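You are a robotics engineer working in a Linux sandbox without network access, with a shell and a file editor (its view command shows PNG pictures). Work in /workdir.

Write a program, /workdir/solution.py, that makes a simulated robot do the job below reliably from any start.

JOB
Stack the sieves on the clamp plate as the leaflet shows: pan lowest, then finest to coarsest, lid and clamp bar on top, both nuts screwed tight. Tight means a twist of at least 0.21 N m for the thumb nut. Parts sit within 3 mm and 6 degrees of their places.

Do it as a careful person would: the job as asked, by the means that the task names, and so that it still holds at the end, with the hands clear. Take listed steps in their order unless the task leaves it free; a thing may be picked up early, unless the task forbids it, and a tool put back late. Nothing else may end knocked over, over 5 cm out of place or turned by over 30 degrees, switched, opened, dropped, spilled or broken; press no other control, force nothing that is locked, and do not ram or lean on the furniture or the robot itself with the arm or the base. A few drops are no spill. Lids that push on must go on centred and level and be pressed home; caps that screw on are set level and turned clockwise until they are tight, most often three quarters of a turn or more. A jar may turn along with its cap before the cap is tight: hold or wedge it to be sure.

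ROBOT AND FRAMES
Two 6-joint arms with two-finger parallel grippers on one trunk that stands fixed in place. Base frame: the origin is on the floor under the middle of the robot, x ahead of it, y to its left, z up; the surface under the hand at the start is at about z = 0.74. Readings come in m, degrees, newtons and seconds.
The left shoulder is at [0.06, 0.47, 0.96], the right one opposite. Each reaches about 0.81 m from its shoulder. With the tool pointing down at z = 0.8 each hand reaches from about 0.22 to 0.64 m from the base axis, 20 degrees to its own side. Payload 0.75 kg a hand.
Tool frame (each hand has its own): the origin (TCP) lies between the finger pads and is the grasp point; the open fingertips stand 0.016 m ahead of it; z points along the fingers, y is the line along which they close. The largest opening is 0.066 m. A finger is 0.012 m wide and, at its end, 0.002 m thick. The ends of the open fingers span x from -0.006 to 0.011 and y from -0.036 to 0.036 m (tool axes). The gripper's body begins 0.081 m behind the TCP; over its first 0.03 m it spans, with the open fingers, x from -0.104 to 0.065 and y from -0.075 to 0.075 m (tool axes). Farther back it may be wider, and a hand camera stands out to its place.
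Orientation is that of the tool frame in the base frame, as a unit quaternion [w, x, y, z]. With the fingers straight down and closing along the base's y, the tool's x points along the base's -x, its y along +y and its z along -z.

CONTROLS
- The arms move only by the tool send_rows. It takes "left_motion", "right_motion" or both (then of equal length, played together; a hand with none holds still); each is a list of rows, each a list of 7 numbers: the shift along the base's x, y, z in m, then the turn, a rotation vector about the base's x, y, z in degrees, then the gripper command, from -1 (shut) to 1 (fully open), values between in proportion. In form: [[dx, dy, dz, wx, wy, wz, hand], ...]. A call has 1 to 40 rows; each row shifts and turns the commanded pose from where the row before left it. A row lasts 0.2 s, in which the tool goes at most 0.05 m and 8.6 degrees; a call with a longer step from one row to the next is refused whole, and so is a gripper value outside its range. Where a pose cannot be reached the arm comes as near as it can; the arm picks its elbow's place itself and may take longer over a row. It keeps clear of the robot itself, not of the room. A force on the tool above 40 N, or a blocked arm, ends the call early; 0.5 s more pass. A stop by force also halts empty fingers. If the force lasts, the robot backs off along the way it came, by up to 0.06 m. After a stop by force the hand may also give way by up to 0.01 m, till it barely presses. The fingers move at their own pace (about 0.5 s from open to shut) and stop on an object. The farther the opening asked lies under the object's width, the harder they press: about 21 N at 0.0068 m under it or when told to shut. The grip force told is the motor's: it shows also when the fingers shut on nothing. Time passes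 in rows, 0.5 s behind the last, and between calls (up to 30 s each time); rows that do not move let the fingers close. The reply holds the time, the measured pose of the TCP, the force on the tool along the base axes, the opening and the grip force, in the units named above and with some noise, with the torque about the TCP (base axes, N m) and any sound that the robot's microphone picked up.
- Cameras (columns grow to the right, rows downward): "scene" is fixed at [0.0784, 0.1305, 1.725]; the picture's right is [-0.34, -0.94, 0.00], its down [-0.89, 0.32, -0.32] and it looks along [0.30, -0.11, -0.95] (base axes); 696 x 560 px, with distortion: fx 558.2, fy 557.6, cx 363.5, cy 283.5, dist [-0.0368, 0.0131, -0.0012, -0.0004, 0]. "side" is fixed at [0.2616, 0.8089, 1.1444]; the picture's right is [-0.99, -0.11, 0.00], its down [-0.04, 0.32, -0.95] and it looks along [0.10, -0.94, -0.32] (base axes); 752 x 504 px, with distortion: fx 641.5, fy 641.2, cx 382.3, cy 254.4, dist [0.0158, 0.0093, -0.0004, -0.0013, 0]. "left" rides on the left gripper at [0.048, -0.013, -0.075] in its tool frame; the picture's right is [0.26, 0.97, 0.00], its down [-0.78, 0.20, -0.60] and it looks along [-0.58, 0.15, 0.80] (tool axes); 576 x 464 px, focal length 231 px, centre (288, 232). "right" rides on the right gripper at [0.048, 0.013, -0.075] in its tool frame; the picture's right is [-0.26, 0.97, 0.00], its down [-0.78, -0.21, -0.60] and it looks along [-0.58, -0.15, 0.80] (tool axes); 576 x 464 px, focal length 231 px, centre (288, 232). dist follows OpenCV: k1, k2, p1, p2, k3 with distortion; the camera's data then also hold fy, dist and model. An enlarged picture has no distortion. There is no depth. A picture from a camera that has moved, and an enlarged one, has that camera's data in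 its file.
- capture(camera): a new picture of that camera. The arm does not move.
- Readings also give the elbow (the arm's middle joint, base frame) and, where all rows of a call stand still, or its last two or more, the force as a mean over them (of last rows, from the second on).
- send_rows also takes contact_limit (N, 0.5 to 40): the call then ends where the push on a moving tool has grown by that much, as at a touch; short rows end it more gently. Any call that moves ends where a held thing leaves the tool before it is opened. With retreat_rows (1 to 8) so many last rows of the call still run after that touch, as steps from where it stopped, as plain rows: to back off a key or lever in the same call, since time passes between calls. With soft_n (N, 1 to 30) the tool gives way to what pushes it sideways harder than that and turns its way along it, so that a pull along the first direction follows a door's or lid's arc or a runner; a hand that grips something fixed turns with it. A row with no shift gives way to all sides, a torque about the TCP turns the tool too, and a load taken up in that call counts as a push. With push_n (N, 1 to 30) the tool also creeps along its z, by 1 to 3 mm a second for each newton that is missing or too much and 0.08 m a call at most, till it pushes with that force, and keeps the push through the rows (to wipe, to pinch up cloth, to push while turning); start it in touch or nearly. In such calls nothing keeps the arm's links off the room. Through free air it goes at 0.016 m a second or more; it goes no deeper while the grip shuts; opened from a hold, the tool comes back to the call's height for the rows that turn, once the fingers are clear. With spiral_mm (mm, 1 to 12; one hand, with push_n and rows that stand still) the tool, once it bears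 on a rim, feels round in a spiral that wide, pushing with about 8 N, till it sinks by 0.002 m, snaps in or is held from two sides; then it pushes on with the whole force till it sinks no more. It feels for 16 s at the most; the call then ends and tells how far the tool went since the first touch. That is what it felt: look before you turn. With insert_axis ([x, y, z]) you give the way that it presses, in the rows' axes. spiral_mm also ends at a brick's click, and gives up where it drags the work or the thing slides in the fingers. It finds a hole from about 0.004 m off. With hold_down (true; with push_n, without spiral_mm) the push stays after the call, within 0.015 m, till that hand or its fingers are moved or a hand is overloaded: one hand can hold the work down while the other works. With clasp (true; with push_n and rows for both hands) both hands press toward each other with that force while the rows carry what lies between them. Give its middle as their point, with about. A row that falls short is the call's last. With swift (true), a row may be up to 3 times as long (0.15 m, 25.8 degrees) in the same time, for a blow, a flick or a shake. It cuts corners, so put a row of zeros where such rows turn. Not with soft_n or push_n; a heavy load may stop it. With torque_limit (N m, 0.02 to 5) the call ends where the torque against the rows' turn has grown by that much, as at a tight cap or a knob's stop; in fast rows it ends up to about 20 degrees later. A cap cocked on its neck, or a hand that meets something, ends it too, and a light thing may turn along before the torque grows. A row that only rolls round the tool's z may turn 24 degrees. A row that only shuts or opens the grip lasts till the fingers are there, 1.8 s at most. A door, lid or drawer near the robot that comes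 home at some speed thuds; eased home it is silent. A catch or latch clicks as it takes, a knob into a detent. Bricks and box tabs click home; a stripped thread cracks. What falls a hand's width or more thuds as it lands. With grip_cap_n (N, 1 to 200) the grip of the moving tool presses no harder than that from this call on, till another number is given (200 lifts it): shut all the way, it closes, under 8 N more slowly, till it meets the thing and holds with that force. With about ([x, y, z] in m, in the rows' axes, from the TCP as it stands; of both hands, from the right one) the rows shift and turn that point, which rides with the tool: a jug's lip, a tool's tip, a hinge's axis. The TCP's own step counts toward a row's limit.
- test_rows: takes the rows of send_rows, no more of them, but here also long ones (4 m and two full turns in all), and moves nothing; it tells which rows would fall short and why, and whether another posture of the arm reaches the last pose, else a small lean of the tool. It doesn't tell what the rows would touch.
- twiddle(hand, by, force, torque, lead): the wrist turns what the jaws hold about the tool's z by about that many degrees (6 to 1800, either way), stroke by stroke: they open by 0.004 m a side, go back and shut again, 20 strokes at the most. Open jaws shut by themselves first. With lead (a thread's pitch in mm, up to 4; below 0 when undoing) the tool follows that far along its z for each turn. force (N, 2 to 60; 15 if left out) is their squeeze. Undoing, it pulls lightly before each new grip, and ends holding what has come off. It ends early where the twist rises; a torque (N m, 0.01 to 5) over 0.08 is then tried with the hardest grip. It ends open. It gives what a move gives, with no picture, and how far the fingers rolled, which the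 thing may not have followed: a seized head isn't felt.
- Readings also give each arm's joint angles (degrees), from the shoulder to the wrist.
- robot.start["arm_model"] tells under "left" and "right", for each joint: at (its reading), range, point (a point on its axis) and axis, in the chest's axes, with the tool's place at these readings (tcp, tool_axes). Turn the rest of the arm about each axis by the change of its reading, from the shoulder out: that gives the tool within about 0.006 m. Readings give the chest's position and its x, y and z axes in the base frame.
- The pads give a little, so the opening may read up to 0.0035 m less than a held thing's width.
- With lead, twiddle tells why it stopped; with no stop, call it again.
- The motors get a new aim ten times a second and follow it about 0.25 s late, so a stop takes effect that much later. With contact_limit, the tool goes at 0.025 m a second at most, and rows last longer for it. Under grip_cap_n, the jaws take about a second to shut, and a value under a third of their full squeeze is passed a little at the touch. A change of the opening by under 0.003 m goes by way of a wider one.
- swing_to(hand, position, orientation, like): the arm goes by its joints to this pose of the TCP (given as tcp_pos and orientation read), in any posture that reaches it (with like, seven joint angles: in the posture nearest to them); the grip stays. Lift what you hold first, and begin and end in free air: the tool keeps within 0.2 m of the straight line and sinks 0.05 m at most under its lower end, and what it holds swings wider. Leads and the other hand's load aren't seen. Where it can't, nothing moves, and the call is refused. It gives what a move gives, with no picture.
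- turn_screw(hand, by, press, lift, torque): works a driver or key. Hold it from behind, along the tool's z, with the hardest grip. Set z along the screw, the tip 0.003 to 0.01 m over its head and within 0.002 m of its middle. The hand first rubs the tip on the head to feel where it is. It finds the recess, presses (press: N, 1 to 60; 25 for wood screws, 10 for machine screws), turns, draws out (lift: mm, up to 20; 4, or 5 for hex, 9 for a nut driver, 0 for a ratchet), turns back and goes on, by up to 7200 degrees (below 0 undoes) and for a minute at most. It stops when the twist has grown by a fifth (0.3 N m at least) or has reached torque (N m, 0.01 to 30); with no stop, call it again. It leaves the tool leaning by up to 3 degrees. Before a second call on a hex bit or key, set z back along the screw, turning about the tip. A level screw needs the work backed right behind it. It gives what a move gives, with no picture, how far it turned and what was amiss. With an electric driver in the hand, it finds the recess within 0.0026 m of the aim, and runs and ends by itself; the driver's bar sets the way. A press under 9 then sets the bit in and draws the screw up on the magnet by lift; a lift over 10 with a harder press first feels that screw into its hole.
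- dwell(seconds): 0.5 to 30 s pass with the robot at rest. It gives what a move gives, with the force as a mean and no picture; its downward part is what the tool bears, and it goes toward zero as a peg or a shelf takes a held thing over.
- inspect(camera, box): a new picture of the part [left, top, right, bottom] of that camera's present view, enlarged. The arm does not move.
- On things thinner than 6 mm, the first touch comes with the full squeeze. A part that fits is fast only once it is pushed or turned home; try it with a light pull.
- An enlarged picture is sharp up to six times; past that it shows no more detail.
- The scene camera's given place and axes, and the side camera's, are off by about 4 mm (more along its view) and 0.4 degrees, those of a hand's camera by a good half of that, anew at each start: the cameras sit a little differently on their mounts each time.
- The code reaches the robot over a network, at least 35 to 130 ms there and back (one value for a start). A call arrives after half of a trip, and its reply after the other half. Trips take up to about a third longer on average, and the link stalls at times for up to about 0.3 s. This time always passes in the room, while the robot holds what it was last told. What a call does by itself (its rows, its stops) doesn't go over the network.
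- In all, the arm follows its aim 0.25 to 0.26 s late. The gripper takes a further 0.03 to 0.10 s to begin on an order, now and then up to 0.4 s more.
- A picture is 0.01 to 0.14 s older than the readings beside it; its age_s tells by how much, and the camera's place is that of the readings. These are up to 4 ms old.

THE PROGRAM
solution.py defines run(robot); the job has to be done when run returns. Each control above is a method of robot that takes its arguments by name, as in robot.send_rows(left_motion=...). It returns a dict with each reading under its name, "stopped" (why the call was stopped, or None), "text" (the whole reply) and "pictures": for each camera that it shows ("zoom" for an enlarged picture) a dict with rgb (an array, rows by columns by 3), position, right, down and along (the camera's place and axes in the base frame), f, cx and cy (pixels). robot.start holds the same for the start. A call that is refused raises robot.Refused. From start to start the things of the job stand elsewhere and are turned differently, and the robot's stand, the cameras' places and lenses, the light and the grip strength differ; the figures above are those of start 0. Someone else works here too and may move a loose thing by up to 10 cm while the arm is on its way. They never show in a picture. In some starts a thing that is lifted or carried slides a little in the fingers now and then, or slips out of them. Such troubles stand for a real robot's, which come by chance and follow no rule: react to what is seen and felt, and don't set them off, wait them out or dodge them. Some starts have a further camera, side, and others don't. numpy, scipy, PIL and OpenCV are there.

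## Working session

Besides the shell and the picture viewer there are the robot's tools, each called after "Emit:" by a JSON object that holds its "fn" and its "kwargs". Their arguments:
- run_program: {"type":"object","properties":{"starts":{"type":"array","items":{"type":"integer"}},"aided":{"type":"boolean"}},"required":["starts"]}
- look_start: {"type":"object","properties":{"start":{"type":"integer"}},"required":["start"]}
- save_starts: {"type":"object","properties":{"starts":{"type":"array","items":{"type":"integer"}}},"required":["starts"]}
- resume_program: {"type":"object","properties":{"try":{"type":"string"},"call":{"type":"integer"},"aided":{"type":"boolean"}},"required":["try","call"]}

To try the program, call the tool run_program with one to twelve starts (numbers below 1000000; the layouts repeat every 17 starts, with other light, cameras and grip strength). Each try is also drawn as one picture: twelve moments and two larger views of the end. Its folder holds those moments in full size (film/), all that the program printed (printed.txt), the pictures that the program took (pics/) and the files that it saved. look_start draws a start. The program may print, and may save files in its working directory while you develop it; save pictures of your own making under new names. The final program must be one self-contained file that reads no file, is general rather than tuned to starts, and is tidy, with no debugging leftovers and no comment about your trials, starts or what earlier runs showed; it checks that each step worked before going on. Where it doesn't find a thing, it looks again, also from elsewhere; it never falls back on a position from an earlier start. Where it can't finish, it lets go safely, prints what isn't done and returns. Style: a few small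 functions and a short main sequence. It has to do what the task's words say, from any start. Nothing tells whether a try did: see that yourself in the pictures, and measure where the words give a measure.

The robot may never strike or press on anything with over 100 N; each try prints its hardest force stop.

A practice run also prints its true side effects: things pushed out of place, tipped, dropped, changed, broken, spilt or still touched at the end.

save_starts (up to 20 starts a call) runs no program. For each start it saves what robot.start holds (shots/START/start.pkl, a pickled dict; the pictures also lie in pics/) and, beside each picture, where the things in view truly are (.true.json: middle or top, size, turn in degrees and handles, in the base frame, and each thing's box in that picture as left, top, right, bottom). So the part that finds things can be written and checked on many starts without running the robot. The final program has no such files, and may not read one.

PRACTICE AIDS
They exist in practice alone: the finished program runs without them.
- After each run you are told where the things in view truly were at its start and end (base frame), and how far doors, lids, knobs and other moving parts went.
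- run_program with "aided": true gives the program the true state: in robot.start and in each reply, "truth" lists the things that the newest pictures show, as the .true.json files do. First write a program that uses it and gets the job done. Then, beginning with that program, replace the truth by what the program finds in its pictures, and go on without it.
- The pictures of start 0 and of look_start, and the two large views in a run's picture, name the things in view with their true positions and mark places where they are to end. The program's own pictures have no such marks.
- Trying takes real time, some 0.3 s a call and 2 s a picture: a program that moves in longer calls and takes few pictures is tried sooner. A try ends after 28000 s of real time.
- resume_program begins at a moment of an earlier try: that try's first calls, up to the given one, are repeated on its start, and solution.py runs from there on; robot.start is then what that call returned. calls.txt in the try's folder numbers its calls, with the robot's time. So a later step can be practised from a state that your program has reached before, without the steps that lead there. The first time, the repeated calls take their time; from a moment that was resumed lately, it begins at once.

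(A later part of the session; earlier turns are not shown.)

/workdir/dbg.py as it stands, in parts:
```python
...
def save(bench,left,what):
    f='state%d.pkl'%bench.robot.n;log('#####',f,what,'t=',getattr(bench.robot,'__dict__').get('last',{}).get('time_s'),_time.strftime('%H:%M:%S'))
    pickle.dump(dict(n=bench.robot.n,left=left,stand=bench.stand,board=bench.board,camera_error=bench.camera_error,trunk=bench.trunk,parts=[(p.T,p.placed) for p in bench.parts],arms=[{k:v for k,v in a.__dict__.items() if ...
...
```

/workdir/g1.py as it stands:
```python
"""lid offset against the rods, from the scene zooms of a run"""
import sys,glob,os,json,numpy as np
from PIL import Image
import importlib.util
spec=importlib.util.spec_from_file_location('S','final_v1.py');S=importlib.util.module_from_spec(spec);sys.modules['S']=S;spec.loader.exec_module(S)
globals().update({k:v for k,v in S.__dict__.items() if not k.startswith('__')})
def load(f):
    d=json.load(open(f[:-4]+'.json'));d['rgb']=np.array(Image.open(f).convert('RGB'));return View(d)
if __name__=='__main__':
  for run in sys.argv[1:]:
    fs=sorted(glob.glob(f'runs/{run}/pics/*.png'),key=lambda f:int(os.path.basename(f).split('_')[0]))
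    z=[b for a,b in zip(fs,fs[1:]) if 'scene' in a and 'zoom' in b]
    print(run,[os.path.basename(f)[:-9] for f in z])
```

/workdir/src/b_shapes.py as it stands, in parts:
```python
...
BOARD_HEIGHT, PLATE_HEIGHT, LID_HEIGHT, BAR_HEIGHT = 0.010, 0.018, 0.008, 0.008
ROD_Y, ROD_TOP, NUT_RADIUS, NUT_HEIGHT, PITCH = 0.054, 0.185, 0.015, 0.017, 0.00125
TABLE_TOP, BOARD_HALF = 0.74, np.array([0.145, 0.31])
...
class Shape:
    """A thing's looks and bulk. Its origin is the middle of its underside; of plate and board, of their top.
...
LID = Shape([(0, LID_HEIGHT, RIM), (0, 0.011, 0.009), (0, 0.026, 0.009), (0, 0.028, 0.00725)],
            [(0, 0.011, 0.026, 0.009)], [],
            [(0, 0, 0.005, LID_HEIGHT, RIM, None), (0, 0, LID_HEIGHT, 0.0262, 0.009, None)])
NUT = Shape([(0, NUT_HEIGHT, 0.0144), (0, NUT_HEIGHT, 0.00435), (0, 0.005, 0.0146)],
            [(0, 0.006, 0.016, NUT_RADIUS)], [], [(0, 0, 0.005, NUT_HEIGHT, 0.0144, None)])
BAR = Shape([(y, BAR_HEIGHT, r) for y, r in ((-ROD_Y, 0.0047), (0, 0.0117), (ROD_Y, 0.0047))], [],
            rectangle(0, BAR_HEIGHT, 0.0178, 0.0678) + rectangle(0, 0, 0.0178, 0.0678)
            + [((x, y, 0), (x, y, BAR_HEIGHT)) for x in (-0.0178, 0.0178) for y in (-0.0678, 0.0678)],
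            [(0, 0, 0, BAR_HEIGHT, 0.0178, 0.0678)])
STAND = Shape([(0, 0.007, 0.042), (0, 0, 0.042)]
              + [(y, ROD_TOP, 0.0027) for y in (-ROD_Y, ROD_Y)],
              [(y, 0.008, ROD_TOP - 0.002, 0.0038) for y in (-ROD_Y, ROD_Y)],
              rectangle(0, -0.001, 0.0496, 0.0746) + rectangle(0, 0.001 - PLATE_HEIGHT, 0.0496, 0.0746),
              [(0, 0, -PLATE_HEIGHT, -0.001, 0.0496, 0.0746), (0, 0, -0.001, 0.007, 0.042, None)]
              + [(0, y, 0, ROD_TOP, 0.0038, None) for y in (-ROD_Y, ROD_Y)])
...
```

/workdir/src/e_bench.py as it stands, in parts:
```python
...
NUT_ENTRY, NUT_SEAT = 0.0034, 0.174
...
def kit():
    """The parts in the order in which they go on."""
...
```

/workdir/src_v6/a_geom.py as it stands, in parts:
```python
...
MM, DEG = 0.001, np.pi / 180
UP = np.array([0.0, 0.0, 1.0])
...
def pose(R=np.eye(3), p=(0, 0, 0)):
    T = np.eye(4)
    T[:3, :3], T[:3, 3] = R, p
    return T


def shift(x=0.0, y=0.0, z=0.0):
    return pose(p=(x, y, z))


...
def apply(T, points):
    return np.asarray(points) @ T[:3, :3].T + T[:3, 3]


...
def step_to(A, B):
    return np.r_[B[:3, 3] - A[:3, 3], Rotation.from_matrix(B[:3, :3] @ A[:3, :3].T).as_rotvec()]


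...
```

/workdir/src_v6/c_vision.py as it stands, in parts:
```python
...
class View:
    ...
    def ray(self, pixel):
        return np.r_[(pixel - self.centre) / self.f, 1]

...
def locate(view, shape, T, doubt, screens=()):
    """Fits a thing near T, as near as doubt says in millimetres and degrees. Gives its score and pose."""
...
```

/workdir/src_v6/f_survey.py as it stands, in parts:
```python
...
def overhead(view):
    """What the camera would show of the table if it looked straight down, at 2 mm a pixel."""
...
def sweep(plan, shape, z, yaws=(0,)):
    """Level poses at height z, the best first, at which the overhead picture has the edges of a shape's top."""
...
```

View /tmp/m1.png

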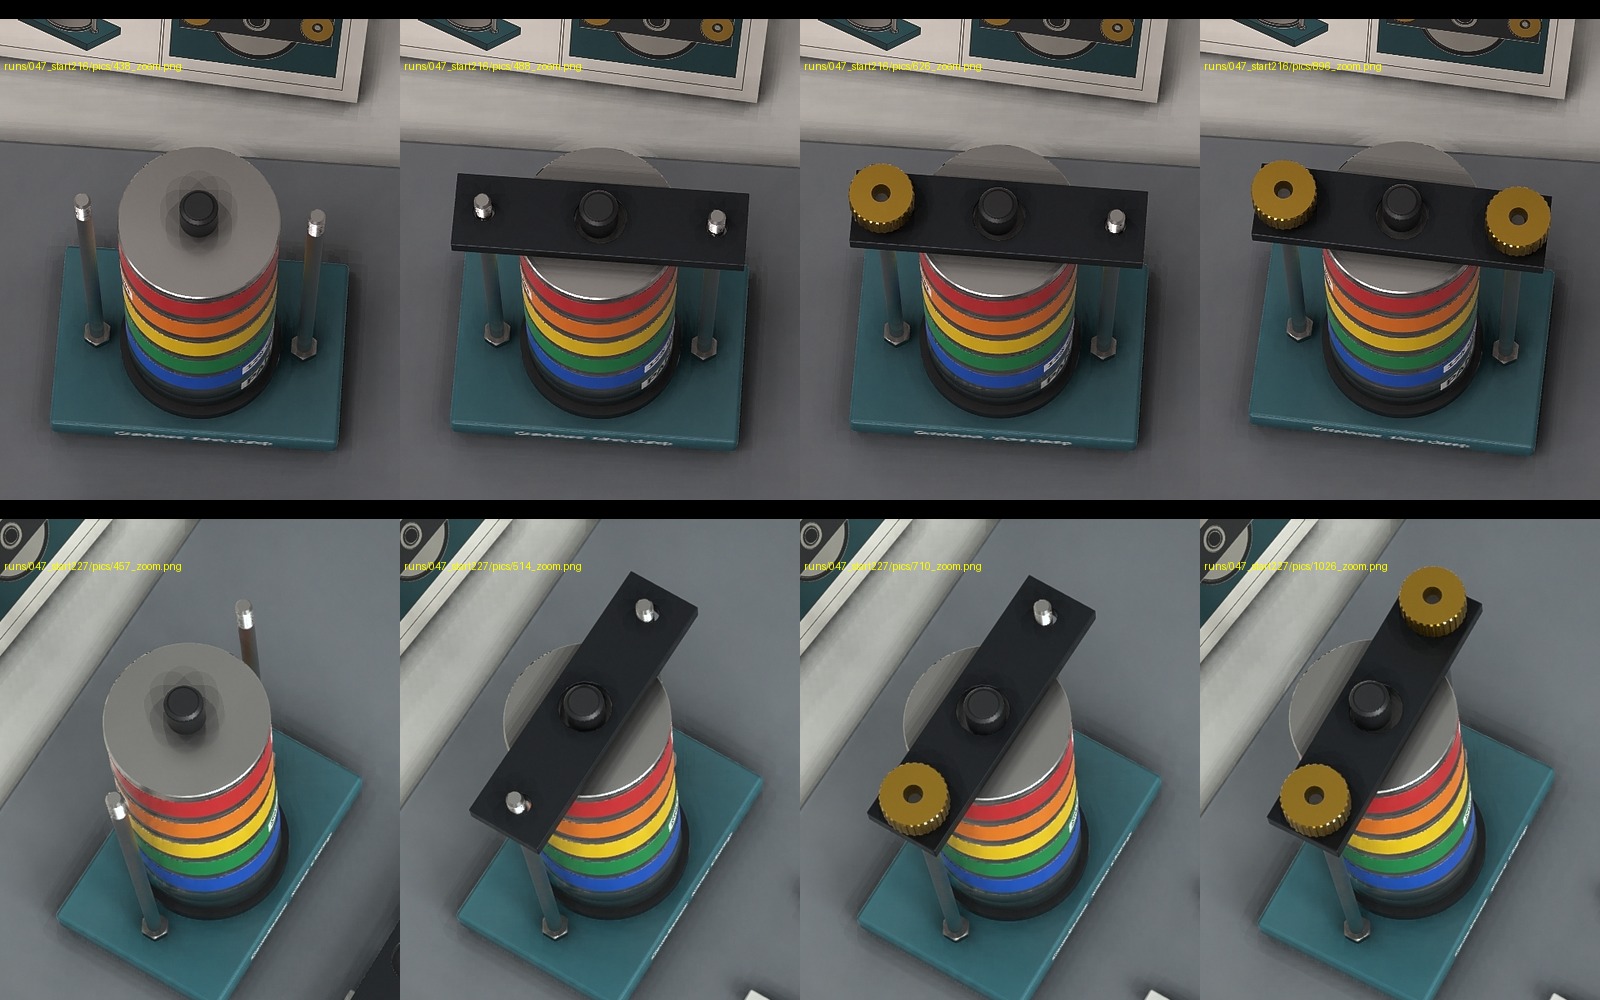

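```bash
cd /workdir && cat > g2.py <<'EOF'
from g1 import *
np.set_printoptions(precision=1,suppress=True)
def stages(run):
    fs=sorted(glob.glob(f'runs/{run}/pics/*.png'),key=lambda f:int(os.path.basename(f).split('_')[0]))
    pairs=[(a,b) for a,b in zip(fs,fs[1:]) if 'scene' in a and 'zoom' in b]
    v=load(pairs[0][0]);z=TABLE_TOP+BOARD_HEIGHT+PLATE_HEIGHT
    T=next(sweep(overhead(v),STAND,z,np.arange(-88,90,4)*DEG))
    v0=load(pairs[0][1]);s,T=locate(v0,STAND,T,((5,5,8),(0.4,0.4,3)))
    T0=T.copy();out=[]
    parts=kit()
    for a,b in pairs[7:]:
        v=load(b)
        if abs(v.f/v0.f-1)>0.05 or norm(v.centre-v0.centre)>60: continue
        scr=[(p.shape,T@p.seat) for p in parts[:7]]
        s,T1=locate(v,STAND,T,((5,5,.01),(0.01,0.01,3)),scr)
        if s<.4: continue
        T=T1
        sl,L=locate(v,LID,T@parts[6].seat,((2,2,.01),(.01,.01,.01)),[(BAR,T@parts[7].seat)])
        if sl<.5: continue
        sb,B=locate(v,BAR,T@parts[7].seat,((2,2,.01),(.01,.01,2)))
        ns=[locate(v,NUT,T@shift(0,y,NUT_SEAT),((2,2,.01),(.01,.01,.01))) for y in (ROD_Y,-ROD_Y)]
        o=lambda X:(inv(T)@X)[:2,3]/MM
        tag='L'+'B'*int(sb>.3)+'N'*int(sum(n[0]>.5 for n in ns))
        out.append('%s:%s %s'%(os.path.basename(b)[:-9],tag,o(L))+(' vs nuts %s'%(o(L)-(o(ns[0][1])+o(ns[1][1]))/2) if tag.endswith('NN') else '')+' yaw %.1f'%(step_to(T0,T)[5]/DEG))
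    return run+'\n   '+'\n   '.join(out)
if __name__=='__main__':
    from multiprocessing import Pool
    with Pool(2) as p:
        for r in p.imap(stages,sys.argv[1:]): print(r,flush=True)
EOF
time python3 g2.py $(ls runs | grep -E '^04[67]')
```

```text
046_start204
   422:L [-2.2  0.9] yaw -0.4
   458:L [-1.6  0.6] yaw -0.4
   504:LB [-1.5  0.6] yaw -0.4
   580:LBN [-1.5  0.6] yaw 2.7
   694:LBN [-2.3  0.7] yaw 2.9
   815:LBNN [-1.7  0.8] vs nuts [-1.9  1. ] yaw 2.8
   869:LBNN [-1.6  0.2] vs nuts [-1.5  0.2] yaw 2.9
   912:LBNN [-1.3  0.7] vs nuts [-1.1  0.6] yaw 2.8
   946:LBNN [-1.3  0.7] vs nuts [-1.1  0.6] yaw 2.8
046_start205
   311:L [ 0.8 -3.7] yaw 0.0
   387:LB [ 1.6 -0.9] yaw 0.0
   430:L [-0.3  0.4] yaw 0.0
   476:LB [-0.4  0.3] yaw 0.0
   635:LBN [-2.3  0.3] yaw 0.7
   753:LBNN [-1.3  0.4] vs nuts [-1.5  0.6] yaw 0.8
   813:LBNN [-1.3 -0.4] vs nuts [-1.5 -0.2] yaw 1.5
   884:LBNN [-0.8  0.2] vs nuts [-1.   0.5] yaw 0.8
   915:LBNN [-0.8  0.1] vs nuts [-1.   0.4] yaw 0.8
046_start206
   296:L [-6.8 -4.6] yaw 0.1
   343:L [ 0.7 -1.3] yaw 0.0
   383:L [ 1.6 -1.5] yaw 0.0
   405:L [ 1.6 -1.4] yaw 0.0
   451:LB [ 1.8 -1.1] yaw 0.0
   584:LBN [ 1.1 -1.1] yaw 0.1
   714:LBNN [ 1.1 -1.1] vs nuts [ 1.  -0.9] yaw -0.1
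   753:LBNN [ 1.3 -1.4] vs nuts [ 1.3 -1.1] yaw -0.1
   814:LBNN [ 1.3 -1.1] vs nuts [ 1.4 -0.7] yaw -0.0
   858:LBNN [ 1.3 -1.1] vs nuts [ 1.4 -0.7] yaw -0.0
046_start207
   345:L [-1.3  1.2] yaw 0.0
   382:L [-1.2  1.1] yaw 0.0
   423:LB [-1.1  1.1] yaw 0.1
   583:LBN [-1.1  1.1] yaw -0.1
   730:LBNN [1.  1.1] vs nuts [0.6 1.1] yaw -0.1
   811:LBNN [ 1.9 -0.9] vs nuts [ 1.9 -1. ] yaw 2.3
   904:LBNN [ 1.9 -0.2] vs nuts [ 2.1 -0.2] yaw 2.2
   937:LBNN [ 1.9 -0.1] vs nuts [ 2.2 -0.2] yaw 3.2
046_start208
   400:L [-0.7 -1.1] yaw 0.0
   434:L [1.4 0.5] yaw 0.0
   481:LB [1.7 0.9] yaw 0.1
   538:LB [0.7 1. ] yaw 0.1
   692:LBN [0.9 1.2] yaw 0.2
   847:LBNN [1.6 1.4] vs nuts [-0.1 -0.9] yaw 0.1
   918:LBNN [2. 0.] vs nuts [ 0.5 -1.8] yaw 1.2
   977:LBNN [2.2 0.7] vs nuts [ 0.9 -0.9] yaw 1.0
   1005:LBNN [2.2 0.7] vs nuts [ 0.9 -0.9] yaw 0.8
046_start209
   266:L [-5.7  1.4] yaw -0.0
   303:L [-1.3  1.2] yaw -0.0
   337:L [-1.4  1.7] yaw -0.1
   360:L [1.  1.7] yaw -0.1
   376:L [1.  1.7] yaw -0.1
   394:L [1.  1.7] yaw -0.1
   425:L [1.  1.7] yaw -0.1
   440:L [1.  1.7] yaw -0.0
   453:L [1.  1.7] yaw -0.1
   471:L [1.  1.7] yaw -0.1
   499:L [1.  1.7] yaw -0.1
   514:L [1.  1.7] yaw -0.1
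   534:L [1.  1.7] yaw -0.0
046_start210
   274:L [ 2.  -4.2] yaw -0.0
   319:L [ 0.7 -1.9] yaw -0.0
   366:L [-1.1 -0.3] yaw -0.0
   452:LB [-0.1 -0.7] yaw -0.0
   658:LBN [0.3 0.6] yaw -2.2
   800:LBNN [0.3 0.7] vs nuts [0.4 0.5] yaw -2.2
   860:LBNN [-0.1  0.1] vs nuts [-0.1 -0.1] yaw -2.1
   932:LBNN [0.1 0.6] vs nuts [0.1 0.6] yaw -9.6
   983:LBNN [0.1 0.5] vs nuts [0.  0.5] yaw -9.6
046_start211
   335:L [-3.5  1.6] yaw -0.1
   370:L [-0.6  0.2] yaw 0.1
   420:LB [0.4 0.2] yaw 0.0
   427:LB [0.4 0.2] yaw -0.0
   506:LBN [ 0.2 -0.8] yaw 4.5
   644:LBN [-0.  -0.8] yaw 4.6
   886:LBNN [-0.7 -0.8] vs nuts [-0.8 -0.8] yaw 4.2
   935:LBNN [ 0.4 -2.3] vs nuts [ 0.5 -2.4] yaw 4.7
   1004:LBNN [ 0.5 -1.2] vs nuts [ 1.  -1.5] yaw 4.5
   1033:LBNN [ 0.5 -1.3] vs nuts [ 0.9 -1.5] yaw 4.7
046_start212
   376:L [-1.1 -3. ] yaw 0.1
   415:L [-1.   0.6] yaw 0.1
   516:LB [ 1.6 -0.1] yaw 0.1
   693:LBN [-0.4 -0.3] yaw 0.3
   844:LBNN [-1.6 -0.4] vs nuts [-1.9 -0.7] yaw 0.1
   923:LBNN [-1.1 -1.1] vs nuts [-1.1 -1.2] yaw 0.3
   1013:LBNN [-1.2 -0.5] vs nuts [-0.9 -0.5] yaw 0.9
   1059:LBNN [-1.1 -0.6] vs nuts [-0.8 -0.5] yaw 0.9
046_start213
   293:L [-3.5 -4.9] yaw 0.0
   332:L [-0.4 -2.2] yaw 0.0
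   366:L [ 0.4 -1.6] yaw 0.0
   427:LB [ 2.2 -0.9] yaw 0.1
   602:LBN [-1.  -0.9] yaw 2.9
   763:LBNN [-0.5 -1.1] vs nuts [-0.6 -1.2] yaw 3.0
   825:LBNN [-1.1 -1.4] vs nuts [-1.1 -1.4] yaw 2.9
   884:LBNN [-0.7 -0.9] vs nuts [-0.7 -0.8] yaw 2.9
   923:LBNN [-0.6 -0.8] vs nuts [-0.6 -0.7] yaw 2.7
046_start217
   370:L [-2.4  0.4] yaw 0.0
   439:L [-0.4  0.7] yaw -0.1
   487:LB [1.5 0.8] yaw 0.1
   658:LBN [0.3 0.7] yaw 0.8
   777:LBNN [0.6 0.8] vs nuts [0.2 0.9] yaw 0.5
   837:LBNN [0.6 0.2] vs nuts [0.3 0.2] yaw 0.5
   903:LBNN [0.4 0.9] vs nuts [0.7 0.7] yaw 1.6
   947:LBNN [0.7 0.9] vs nuts [0.8 0.7] yaw 1.5
046_start218
   344:L [-1.9  0.1] yaw -0.1
   383:L [-1.9  0.8] yaw -0.0
   428:LB [-0.7  0.9] yaw -0.1
   472:LBN [-0.5  1. ] yaw 1.8
   594:LBN [-0.5  1.3] yaw 1.7
   760:LBNN [-2.5  1.1] vs nuts [-2.7  1.2] yaw 1.1
   816:LBNN [-1.2 -0.2] vs nuts [-1.1 -0.3] yaw 2.1
   895:LBNN [-1.   0.8] vs nuts [-0.6  0.7] yaw 1.8
   928:LBNN [-1.   0.8] vs nuts [-0.6  0.7] yaw 2.4
047_start214
   287:LB [-9.8  3.3] yaw -0.1
   326:L [-2.1 -0.1] yaw -0.1
   370:L [-0.2 -0.6] yaw -0.1
   391:L [-0.2 -0.6] yaw -0.1
   449:LB [-0.1 -0.8] yaw -0.1
   601:LBN [-0.5 -0.4] yaw 0.4
   724:LBNN [-0.5 -0.2] vs nuts [-0.5 -0.3] yaw 0.5
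   789:LBNN [-0.3 -0.8] vs nuts [ 0. -1.] yaw 0.9
   867:LBNN [-0.5 -0.2] vs nuts [ 0.  -0.5] yaw 0.8
   913:LBNN [-0.4 -0.2] vs nuts [ 0.1 -0.5] yaw 0.9
047_start215
   302:LB [-9.  -0.3] yaw 0.1
   309:LB [-8.8 -0.5] yaw 0.1
   354:LB [-2.1 -0.3] yaw 0.1
   387:L [0.6 1.3] yaw 0.1
   423:LB [0.8 1.3] yaw 0.1
   580:LBN [0.5 1.1] yaw 0.5
   687:LBNN [0.5 1.1] vs nuts [0.3 1.1] yaw 0.5
   751:LBNN [1.3 0.1] vs nuts [1.4 0.1] yaw 0.7
   822:LBNN [1.4 0.7] vs nuts [1.9 0.9] yaw 1.0
   850:LBNN [1.4 0.7] vs nuts [1.9 0.9] yaw 0.9
047_start216
   294:L [-2.8 -1.6] yaw 0.1
   352:L [-1.9  0.9] yaw 0.1
   392:L [-1.9  0.8] yaw 0.1
   438:L [0.5 0.6] yaw 0.1
   488:LB [0.3 0.7] yaw -0.0
   626:LBN [1.4 0.8] yaw -0.2
   734:LBNN [3.3 0.5] vs nuts [3.3 0.3] yaw 0.1
   794:LBNN [ 2.8 -0.5] vs nuts [ 3.1 -0.7] yaw 0.1
   863:LBNN [3.2 0.2] vs nuts [3.7 0.1] yaw -2.8
   896:LBNN [3.3 0.2] vs nuts [3.8 0.1] yaw -2.7
047_start219
   327:L [-1.7 -0.8] yaw 0.0
   345:L [-1.7 -0.8] yaw 0.0
   384:L [ 1.2 -1.2] yaw 0.1
   429:LB [ 1.2 -1.3] yaw 0.1
   554:LBN [ 0.6 -1.4] yaw -0.0
   685:LBNN [ 0.5 -1.4] vs nuts [ 0.4 -1.4] yaw -0.5
   729:LBNN [ 0.7 -1.7] vs nuts [ 0.7 -1.5] yaw -0.6
   778:LBNN [ 0.9 -1.4] vs nuts [ 1.  -1.1] yaw -0.5
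   811:LBNN [ 0.9 -1.4] vs nuts [ 1.  -1.1] yaw -0.4
047_start220
   290:L [-7.1 -4.7] yaw 0.0
   320:L [-1.4 -0.3] yaw 0.0
   362:L [-1.1  0.6] yaw 0.0
   413:LB [-0.9  0.8] yaw 0.0
   547:LBN [-1.9  0.7] yaw 0.9
   683:LBNN [-1.5  0.7] vs nuts [-1.5  0.8] yaw 0.7
   737:LBNN [-0.2  0.4] vs nuts [-0.   0.5] yaw 1.7
   781:LBNN [-0.2  0.7] vs nuts [0.1 0.9] yaw 1.6
   810:LBNN [-0.2  0.6] vs nuts [0.1 0.8] yaw 1.7
047_start221
   330:L [ 0.2 -0.6] yaw -0.1
   374:L [ 2.4 -1.1] yaw -0.1
   419:LB [ 4.8 -0.8] yaw -0.1
   582:LBN [ 2.3 -0.6] yaw 0.2
   696:LBNN [ 2.  -0.4] vs nuts [-0.7  1.3] yaw 0.0
   769:LBNN [ 1.9 -1.7] vs nuts [-0.5 -0.3] yaw 0.1
   840:LBNN [ 1.9 -0.8] vs nuts [-0.1  0.6] yaw -0.4
   873:LBNN [ 1.8 -1. ] vs nuts [-0.1  0.4] yaw -0.5
047_start222
   297:L [ 9.1 -3.2] yaw 0.1
   415:L [ 0.6 -1.8] yaw 0.1
   466:LB [ 0.6 -1.7] yaw 0.0
   620:LBN [-0.3 -1.5] yaw 0.6
   729:LBNN [ 0.2 -1.2] vs nuts [ 0.2 -1.2] yaw 0.6
   784:LBNN [ 0.6 -2.6] vs nuts [ 0.4 -2.4] yaw 0.4
   855:LBNN [ 0.6 -1.3] vs nuts [ 0.3 -1.1] yaw 0.7
   887:LBNN [ 0.7 -1.4] vs nuts [ 0.3 -1.1] yaw 0.6
047_start223
   345:LB [-1.6 -7.2] yaw -0.0
   377:LB [-1.8 -0.1] yaw -0.0
   414:L [-1.   0.2] yaw -0.0
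   457:LB [-1.1 -0.2] yaw -0.0
   588:LBN [-2.7  0.1] yaw 0.2
   734:LBNN [-2.3 -0. ] vs nuts [-2.4  0.1] yaw -0.2
   780:LBNN [-1.7 -0.4] vs nuts [-1.8 -0.3] yaw -0.2
   824:LBNN [-1.6 -0.2] vs nuts [-1.6  0. ] yaw -0.1
   852:LBNN [-1.5  0.1] vs nuts [-1.5  0.2] yaw -0.3
047_start224
   343:L [-2.6  2.6] yaw -0.0
   374:L [-0.9  1.8] yaw 0.0
   419:LB [0.2 1.5] yaw -0.0
   578:LBN [0.2 1.6] yaw 0.0
   745:LBNN [1.3 1.5] vs nuts [0.6 2. ] yaw -0.3
   827:LBNN [ 1.4 -1.6] vs nuts [ 1.3 -1.5] yaw 1.0
   919:LBNN [ 1.4 -0.4] vs nuts [ 1.6 -0.5] yaw 0.4
   949:LBNN [ 1.4 -0.5] vs nuts [ 1.6 -0.5] yaw 0.4
047_start225
   375:L [-5.4  5.9] yaw -0.1
   415:L [-1.   2.6] yaw -0.1
   443:L [-1.   2.6] yaw -0.1
   479:L [-0.6  0.2] yaw -0.1
   524:LB [1.2 0.3] yaw -0.4
   676:LBN [1.1 0.4] yaw -0.2
   693:LBN [1.1 0.5] yaw -0.3
   742:LBNN [1.1 0.4] vs nuts [ 1.1 -0.3] yaw -0.2
   963:LBNN [-0.   0.1] vs nuts [ 0.2 -0.3] yaw -0.3
   1008:LBN [-0.2 -0. ] yaw -0.4
   1022:LBN [-0.2 -0. ] yaw -0.4
   1038:LBN [-0.2 -0. ] yaw -0.4
   1057:LBN [-0.3 -0. ] yaw -0.3
   1081:LBN [-0.3 -0. ] yaw -0.4
   1095:LBN [-0.2 -0. ] yaw -0.4
   1103:LBN [-0.2 -0. ] yaw -0.5
047_start226
   354:L [-4.1  3.8] yaw -0.0
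   396:L [0.1 1. ] yaw -0.0
   457:LB [-1.1  1.2] yaw -0.0
   614:LBN [-1.  1.] yaw -0.1
   725:LBNN [-0.8  1. ] vs nuts [-1.3  1.3] yaw -0.1
   819:LBNN [ 0. -1.] vs nuts [-0.1 -0.9] yaw -0.4
   928:LBNN [0.2 0.6] vs nuts [0.4 0.6] yaw -0.4
   956:LBNN [0.1 0.5] vs nuts [0.3 0.5] yaw -0.5
047_start227
   426:L [-2.   3.2] yaw -0.1
   457:L [-1.5 -0.2] yaw -0.1
   514:LB [-1.5 -0.3] yaw -0.0
   710:LBN [-2.1  0.3] yaw 0.7
   857:LBNN [0.2 0.1] vs nuts [-0.1  0.4] yaw 0.6
   928:LBNN [ 2.7 -0.4] vs nuts [ 2.8 -0.4] yaw 3.1
   998:LBNN [3.  0.5] vs nuts [3.2 0.3] yaw 3.2
   1026:LBNN [3.  0.4] vs nuts [3.3 0.2] yaw 3.5
real	3m31.389s
user	6m38.826s
sys	0m9.574s
```

```bash
cd /workdir && cat > mont.py <<'EOF'
import sys,glob
from PIL import Image, ImageDraw
out, cols, run = sys.argv[1], int(sys.argv[2]), sys.argv[3]
fs = [glob.glob(f'runs/{run}/pics/{int(n):03d}_*.png')[0] for n in sys.argv[4:]]
W = 1600//cols; H = W*464//576
im = Image.new("RGB", (W*cols, H*((len(fs)+cols-1)//cols)))
import json
for i, f in enumerate(fs):
    p = Image.open(f).convert("RGB").resize((W, H))
    if json.load(open(f[:-4]+'.json'))['position'][2]<1.4: p=p.rotate(180)
    ImageDraw.Draw(p).text((4, 4), f.split("/")[-1], fill=(255, 0, 255))
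    im.paste(p, (W*(i % cols), H*(i//cols)))
im.save(out)
EOF
python3 mont.py /tmp/m1.png 4 047_start225 699 704 711 714 738 742 744 748 752 754 782 947 963 970 972 982; python3 mont.py /tmp/m2.png 4 047_start227 208 212 218 223 224 256 257 273 274 309 310 312
```

```text
(no output)
```

View /tmp/m1.png

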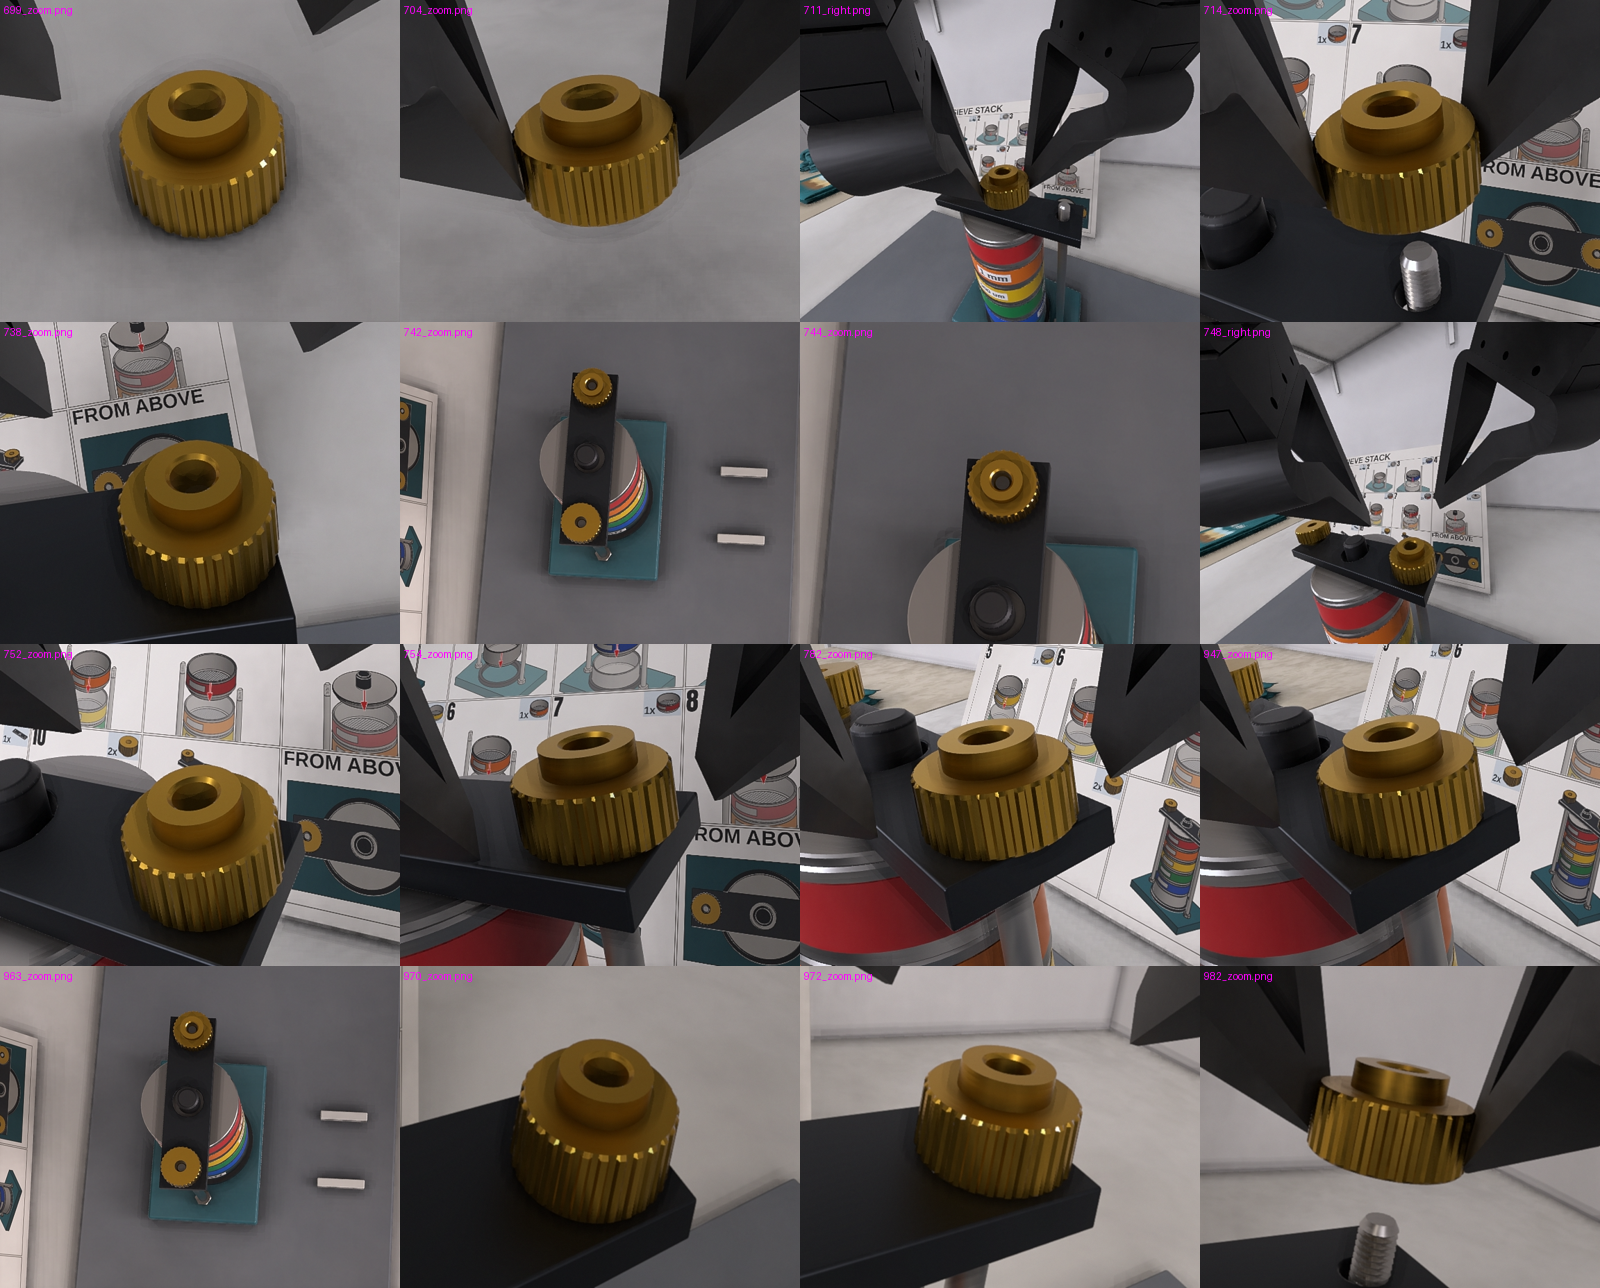

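View /tmp/m2.png

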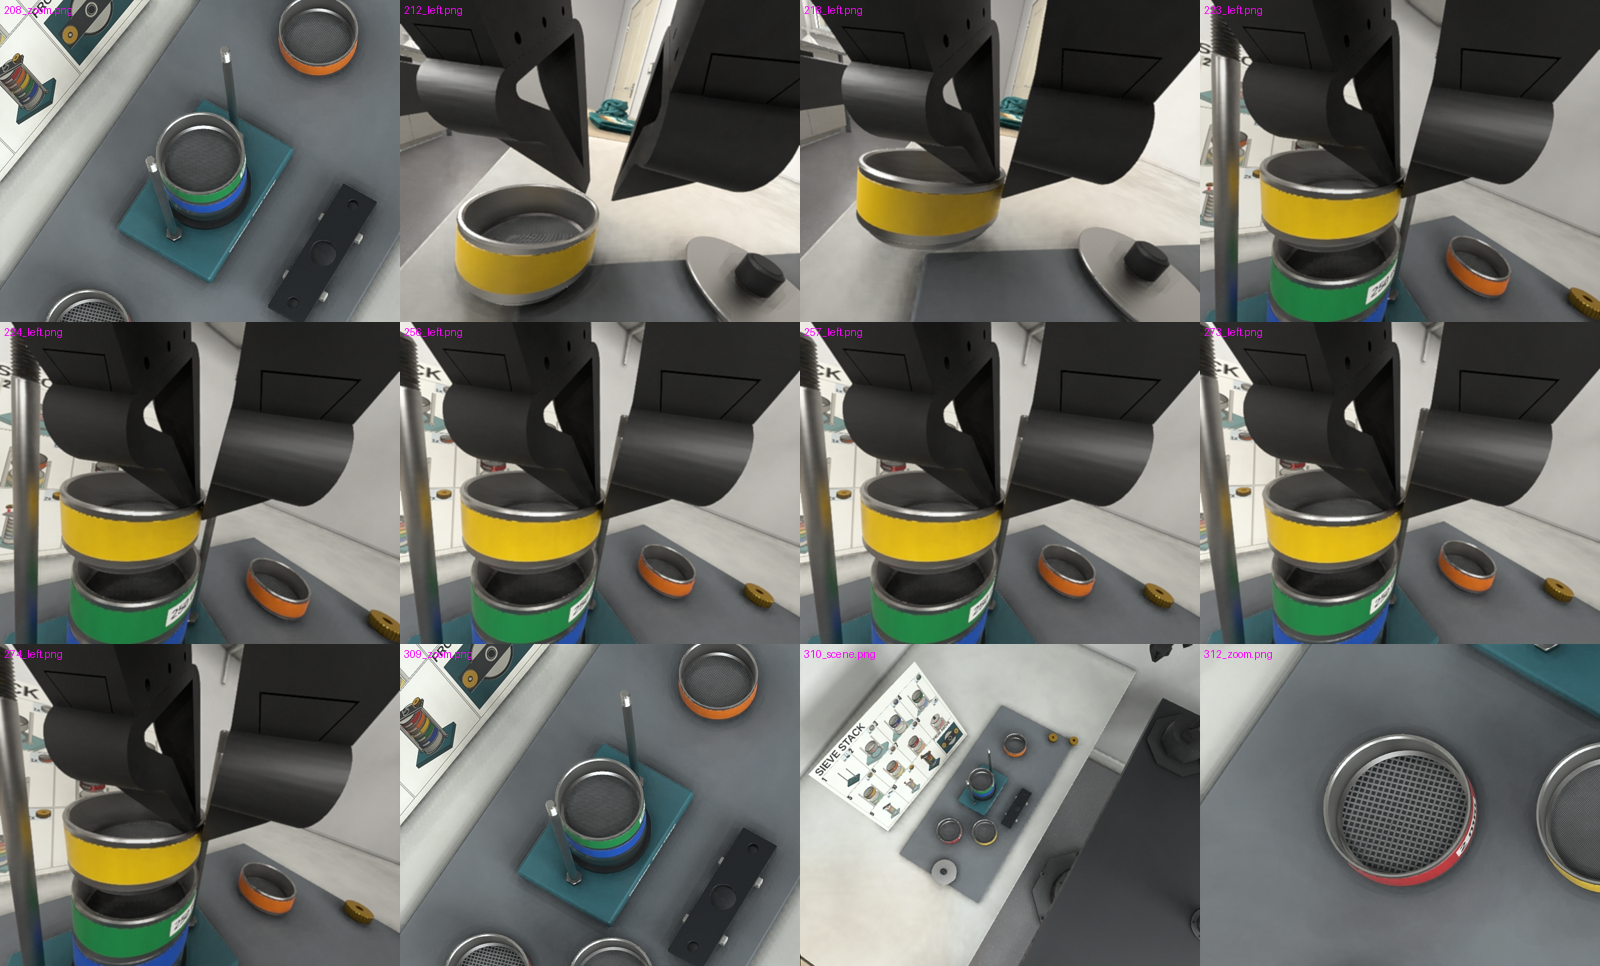

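```bash
cd /workdir && cat > g3.py <<'EOF'
from g1 import *
np.set_printoptions(precision=2,suppress=True)
def UP_(rc=0.0085,rh=0.0049): return Shape(NUT.circles[::2]+[(0,0.022,rc),(0,0.022,rh),(0,NUT_HEIGHT,rc)],NUT.sides,[],NUT.solids+[(0,0,NUT_HEIGHT,0.022,rc,None)])
def guess(v):
    hsv=cv2.cvtColor(v.rgb,cv2.COLOR_RGB2HSV);m=((hsv[...,0]>10)&(hsv[...,0]<30)&(hsv[...,1]>130)&(hsv[...,2]>25)).astype(np.uint8)
    m=cv2.morphologyEx(m,cv2.MORPH_CLOSE,np.ones((9,9)))
    n,l,st,c=cv2.connectedComponentsWithStats(m)
    if n<2: return None
    i=1+st[1:,4].argmax();x,y,w,h,a=st[i]
    if a<8000: return None
    r=v.ray(np.array([x+w/2,y+h/2]));d=0.03*v.f/w*np.sqrt(1+r[0]**2)
    return pose(p=apply(v.T,r*d)-0.011*UP)
def one(f):
    v=load(f)
    if v.T[2,3]>1.4: return
    T=guess(v)
    if T is None: return
    s,A=locate(v,NUT,T,(4,6));s,A=locate(v,NUT,A,(2,3));u,B=locate(v,UP_(),T,(4,6));u,B=locate(v,UP_(),B,(2,3))
    return '%s nut %.2f up %.2f z %.3f %s'%(f,s,u,T[2,3],step_to(A,B)[:3]/MM)
if __name__=='__main__':
    from multiprocessing import Pool
    fs=['runs/047_start225/pics/%d_zoom.png'%n for n in (527,529,535,540,679,681,686,697,699,704,714,738,752,754,782,970,972,982)]
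    for run in ('047_start214','047_start216','047_start221','047_start224','046_start208','046_start212'):
        al=sorted(glob.glob(f'runs/{run}/pics/*zoom.png'),key=lambda f:int(os.path.basename(f).split('_')[0]))
        fs+=[f for f in al if json.load(open(f[:-4]+'.json'))['position'][2]<0.93][:6]
    with Pool(2) as p:
        for r in p.imap(one,fs): print(r,flush=True)
    for rc,rh in itertools.product((0.008,0.0085,0.009),(0.0046,0.005)):
        o=[]
        for n in (699,704,738):
            v=load('runs/047_start225/pics/%d_zoom.png'%n);u,B=locate(v,UP_(rc,rh),guess(v),(4,6));o.append(locate(v,UP_(rc,rh),B,(2,3))[0])
        print(rc,rh,np.array(o))
EOF
time python3 g3.py
```

```text
runs/047_start225/pics/527_zoom.png nut 0.77 up 0.37 z 0.742 [-0.01  0.   -0.  ]
runs/047_start225/pics/529_zoom.png nut 0.77 up 0.35 z 0.742 [ 0.2  -0.02 -0.07]
runs/047_start225/pics/535_zoom.png nut 0.81 up 0.35 z 0.763 [ 0.02 -0.02  0.04]
runs/047_start225/pics/540_zoom.png nut 0.77 up 0.32 z 0.973 [0.   0.01 0.01]
runs/047_start225/pics/679_zoom.png nut 0.73 up 0.34 z 0.734 [0.   0.01 0.01]
runs/047_start225/pics/681_zoom.png nut 0.74 up 0.36 z 0.734 [-0.31 -0.36 -0.35]
runs/047_start225/pics/686_zoom.png nut 0.79 up 0.35 z 0.756 [ 0.15 -0.49 -0.29]
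runs/047_start225/pics/697_zoom.png nut 0.48 up 0.54 z 0.732 [1.01 4.61 6.71]
runs/047_start225/pics/699_zoom.png nut 0.51 up 0.55 z 0.729 [0.66 4.36 3.98]
runs/047_start225/pics/704_zoom.png nut 0.58 up 0.54 z 0.751 [0.96 1.96 1.2 ]
runs/047_start225/pics/714_zoom.png nut 0.58 up 0.51 z 0.970 [0.56 0.11 0.08]
runs/047_start225/pics/738_zoom.png nut 0.59 up 0.48 z 0.949 [-4.07 -0.38  3.59]
runs/047_start225/pics/752_zoom.png nut 0.49 up 0.51 z 0.942 [-3.67 -2.43  2.78]
runs/047_start225/pics/754_zoom.png nut 0.53 up 0.56 z 0.941 [0.22 0.09 0.06]
runs/047_start225/pics/782_zoom.png nut 0.64 up 0.58 z 0.940 [0.12 0.27 0.01]
runs/047_start225/pics/970_zoom.png nut 0.47 up 0.41 z 0.942 [0.22 0.32 0.49]
runs/047_start225/pics/972_zoom.png nut 0.45 up 0.44 z 0.943 [ 0.38 -0.48  0.02]
runs/047_start225/pics/982_zoom.png nut 0.43 up 0.69 z 0.964 [-6.98  5.3   4.08]
runs/047_start214/pics/452_zoom.png nut 0.85 up 0.41 z 0.748 [-0.01  0.01 -0.  ]
runs/047_start214/pics/454_zoom.png nut 0.87 up 0.42 z 0.748 [-0.    0.01 -0.01]
runs/047_start214/pics/460_zoom.png nut 0.81 up 0.37 z 0.772 [-0.    0.04  0.02]
runs/047_start214/pics/603_zoom.png nut 0.81 up 0.25 z 0.742 [-3.6   0.15  4.81]
runs/047_start214/pics/605_zoom.png nut 0.83 up 0.38 z 0.743 [-0.05  0.04 -0.05]
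runs/047_start214/pics/611_zoom.png nut 0.81 up 0.40 z 0.768 [-0.09  0.05 -0.11]
runs/047_start216/pics/490_zoom.png nut 0.71 up 0.32 z 0.742 [-0.16  0.07  0.12]
runs/047_start216/pics/492_zoom.png nut 0.76 up 0.38 z 0.742 [ 0.03 -0.04 -0.06]
runs/047_start216/pics/498_zoom.png nut 0.81 up 0.35 z 0.764 [ 0.   -0.03  0.11]
runs/047_start216/pics/628_zoom.png nut 0.65 up 0.28 z 0.741 [ 0.07 -0.08 -0.17]
runs/047_start216/pics/630_zoom.png nut 0.67 up 0.28 z 0.742 [-0.    0.02 -0.01]
runs/047_start216/pics/635_zoom.png nut 0.75 up 0.35 z 0.763 [ 0.01 -0.02 -0.03]
runs/047_start221/pics/422_zoom.png nut 0.84 up 0.41 z 0.734 [ 0.05 -0.16  0.14]
runs/047_start221/pics/424_zoom.png nut 0.91 up 0.45 z 0.735 [-0.    0.01  0.01]
runs/047_start221/pics/430_zoom.png nut 0.81 up 0.38 z 0.756 [0.   0.   0.07]
runs/047_start221/pics/584_zoom.png nut 0.84 up 0.38 z 0.736 [-0.01  0.01 -0.04]
runs/047_start221/pics/586_zoom.png nut 0.85 up 0.38 z 0.736 [-0.04  0.3  -0.28]
runs/047_start221/pics/592_zoom.png nut 0.83 up 0.41 z 0.758 [-0.01  0.01  0.01]
runs/047_start224/pics/422_zoom.png nut 0.65 up 0.29 z 0.740 [ 0.08  0.02 -0.11]
runs/047_start224/pics/424_zoom.png nut 0.68 up 0.32 z 0.741 [ 0.14  0.04 -0.18]
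runs/047_start224/pics/432_zoom.png nut 0.78 up 0.35 z 0.764 [-0.02  0.02  0.03]
runs/047_start224/pics/581_zoom.png nut 0.85 up 0.42 z 0.745 [-0.04  0.04 -0.04]
runs/047_start224/pics/583_zoom.png nut 0.86 up 0.44 z 0.746 [-0.01  0.02 -0.01]
runs/047_start224/pics/590_zoom.png nut 0.86 up 0.41 z 0.770 [-0.03  0.03  0.02]
runs/046_start208/pics/541_zoom.png nut 0.74 up 0.34 z 0.740 [-0.01 -0.   -0.03]
runs/046_start208/pics/543_zoom.png nut 0.73 up 0.32 z 0.738 [ 0.06 -0.07 -0.07]
runs/046_start208/pics/550_zoom.png nut 0.79 up 0.34 z 0.761 [0.01 0.   0.03]
runs/046_start208/pics/695_zoom.png nut 0.89 up 0.44 z 0.738 [-0.02 -0.01  0.01]
runs/046_start208/pics/697_zoom.png nut 0.89 up 0.46 z 0.737 [-0.01 -0.    0.01]
runs/046_start208/pics/706_zoom.png nut 0.85 up 0.41 z 0.759 [-0.01  0.    0.03]
runs/046_start212/pics/519_zoom.png nut 0.81 up 0.40 z 0.748 [ 0.01  0.05 -0.04]
runs/046_start212/pics/521_zoom.png nut 0.77 up 0.39 z 0.746 [0.01 0.01 0.02]
runs/046_start212/pics/531_zoom.png nut 0.82 up 0.49 z 0.768 [ 1.32  5.86 -4.13]
runs/046_start212/pics/696_zoom.png nut 0.71 up 0.33 z 0.755 [-0.    0.03 -0.04]
runs/046_start212/pics/698_zoom.png nut 0.76 up 0.35 z 0.754 [ 0.52  0.5  -0.54]
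runs/046_start212/pics/705_zoom.png nut 0.80 up 0.38 z 0.774 [ 0.18  0.02 -0.08]
0.008 0.0046 [0.36 0.43 0.39]
0.008 0.005 [0.39 0.48 0.43]
0.0085 0.0046 [0.44 0.49 0.42]
0.0085 0.005 [0.52 0.53 0.46]
0.009 0.0046 [0.64 0.73 0.63]
0.009 0.005 [0.68 0.8  0.67]
real	1m0.058s
user	1m50.363s
sys	0m2.859s
```

```bash
cd /workdir && cat > g4.py <<'EOF'
from g3 import *
def job(a):
    rc,rh,h=a;o=[]
    S_=Shape(NUT.circles[::2]+[(0,h,rc),(0,h,rh),(0,NUT_HEIGHT,rc)],NUT.sides,[],NUT.solids+[(0,0,NUT_HEIGHT,h,rc,None)])
    for n in (699,704,738,970):
        v=load('runs/047_start225/pics/%d_zoom.png'%n);u,B=locate(v,S_,guess(v),(4,6));o.append(locate(v,S_,B,(2,3))[0])
    return a,np.array(o),round(np.mean(o),2)
if __name__=='__main__':
    from multiprocessing import Pool
    with Pool(2) as p:
        for r in p.imap(job,itertools.product((0.0088,0.009,0.0093),(0.005,0.0053),(0.0217,0.022,0.0223))): print(*r)
EOF
python3 g4.py; python3 mont.py /tmp/m1.png 3 047_start225 675 692 695
```

```text
(0.0088, 0.005, 0.0217) [0.56 0.67 0.58 0.52] 0.58
(0.0088, 0.005, 0.022) [0.58 0.68 0.57 0.51] 0.58
(0.0088, 0.005, 0.0223) [0.59 0.61 0.54 0.47] 0.55
(0.0088, 0.0053, 0.0217) [0.52 0.63 0.56 0.49] 0.55
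(0.0088, 0.0053, 0.022) [0.54 0.67 0.55 0.51] 0.57
(0.0088, 0.0053, 0.0223) [0.56 0.6  0.51 0.48] 0.54
(0.009, 0.005, 0.0217) [0.6  0.69 0.64 0.57] 0.62
(0.009, 0.005, 0.022) [0.68 0.8  0.67 0.62] 0.69
(0.009, 0.005, 0.0223) [0.63 0.64 0.61 0.52] 0.6
(0.009, 0.0053, 0.0217) [0.62 0.68 0.64 0.55] 0.62
(0.009, 0.0053, 0.022) [0.71 0.82 0.68 0.63] 0.71
(0.009, 0.0053, 0.0223) [0.66 0.7  0.63 0.55] 0.63
(0.0093, 0.005, 0.0217) [0.5  0.57 0.51 0.47] 0.51
(0.0093, 0.005, 0.022) [0.52 0.6  0.51 0.49] 0.53
(0.0093, 0.005, 0.0223) [0.49 0.57 0.52 0.49] 0.52
(0.0093, 0.0053, 0.0217) [0.58 0.61 0.55 0.51] 0.56
(0.0093, 0.0053, 0.022) [0.57 0.67 0.54 0.52] 0.58
(0.0093, 0.0053, 0.0223) [0.58 0.65 0.56 0.55] 0.59
```

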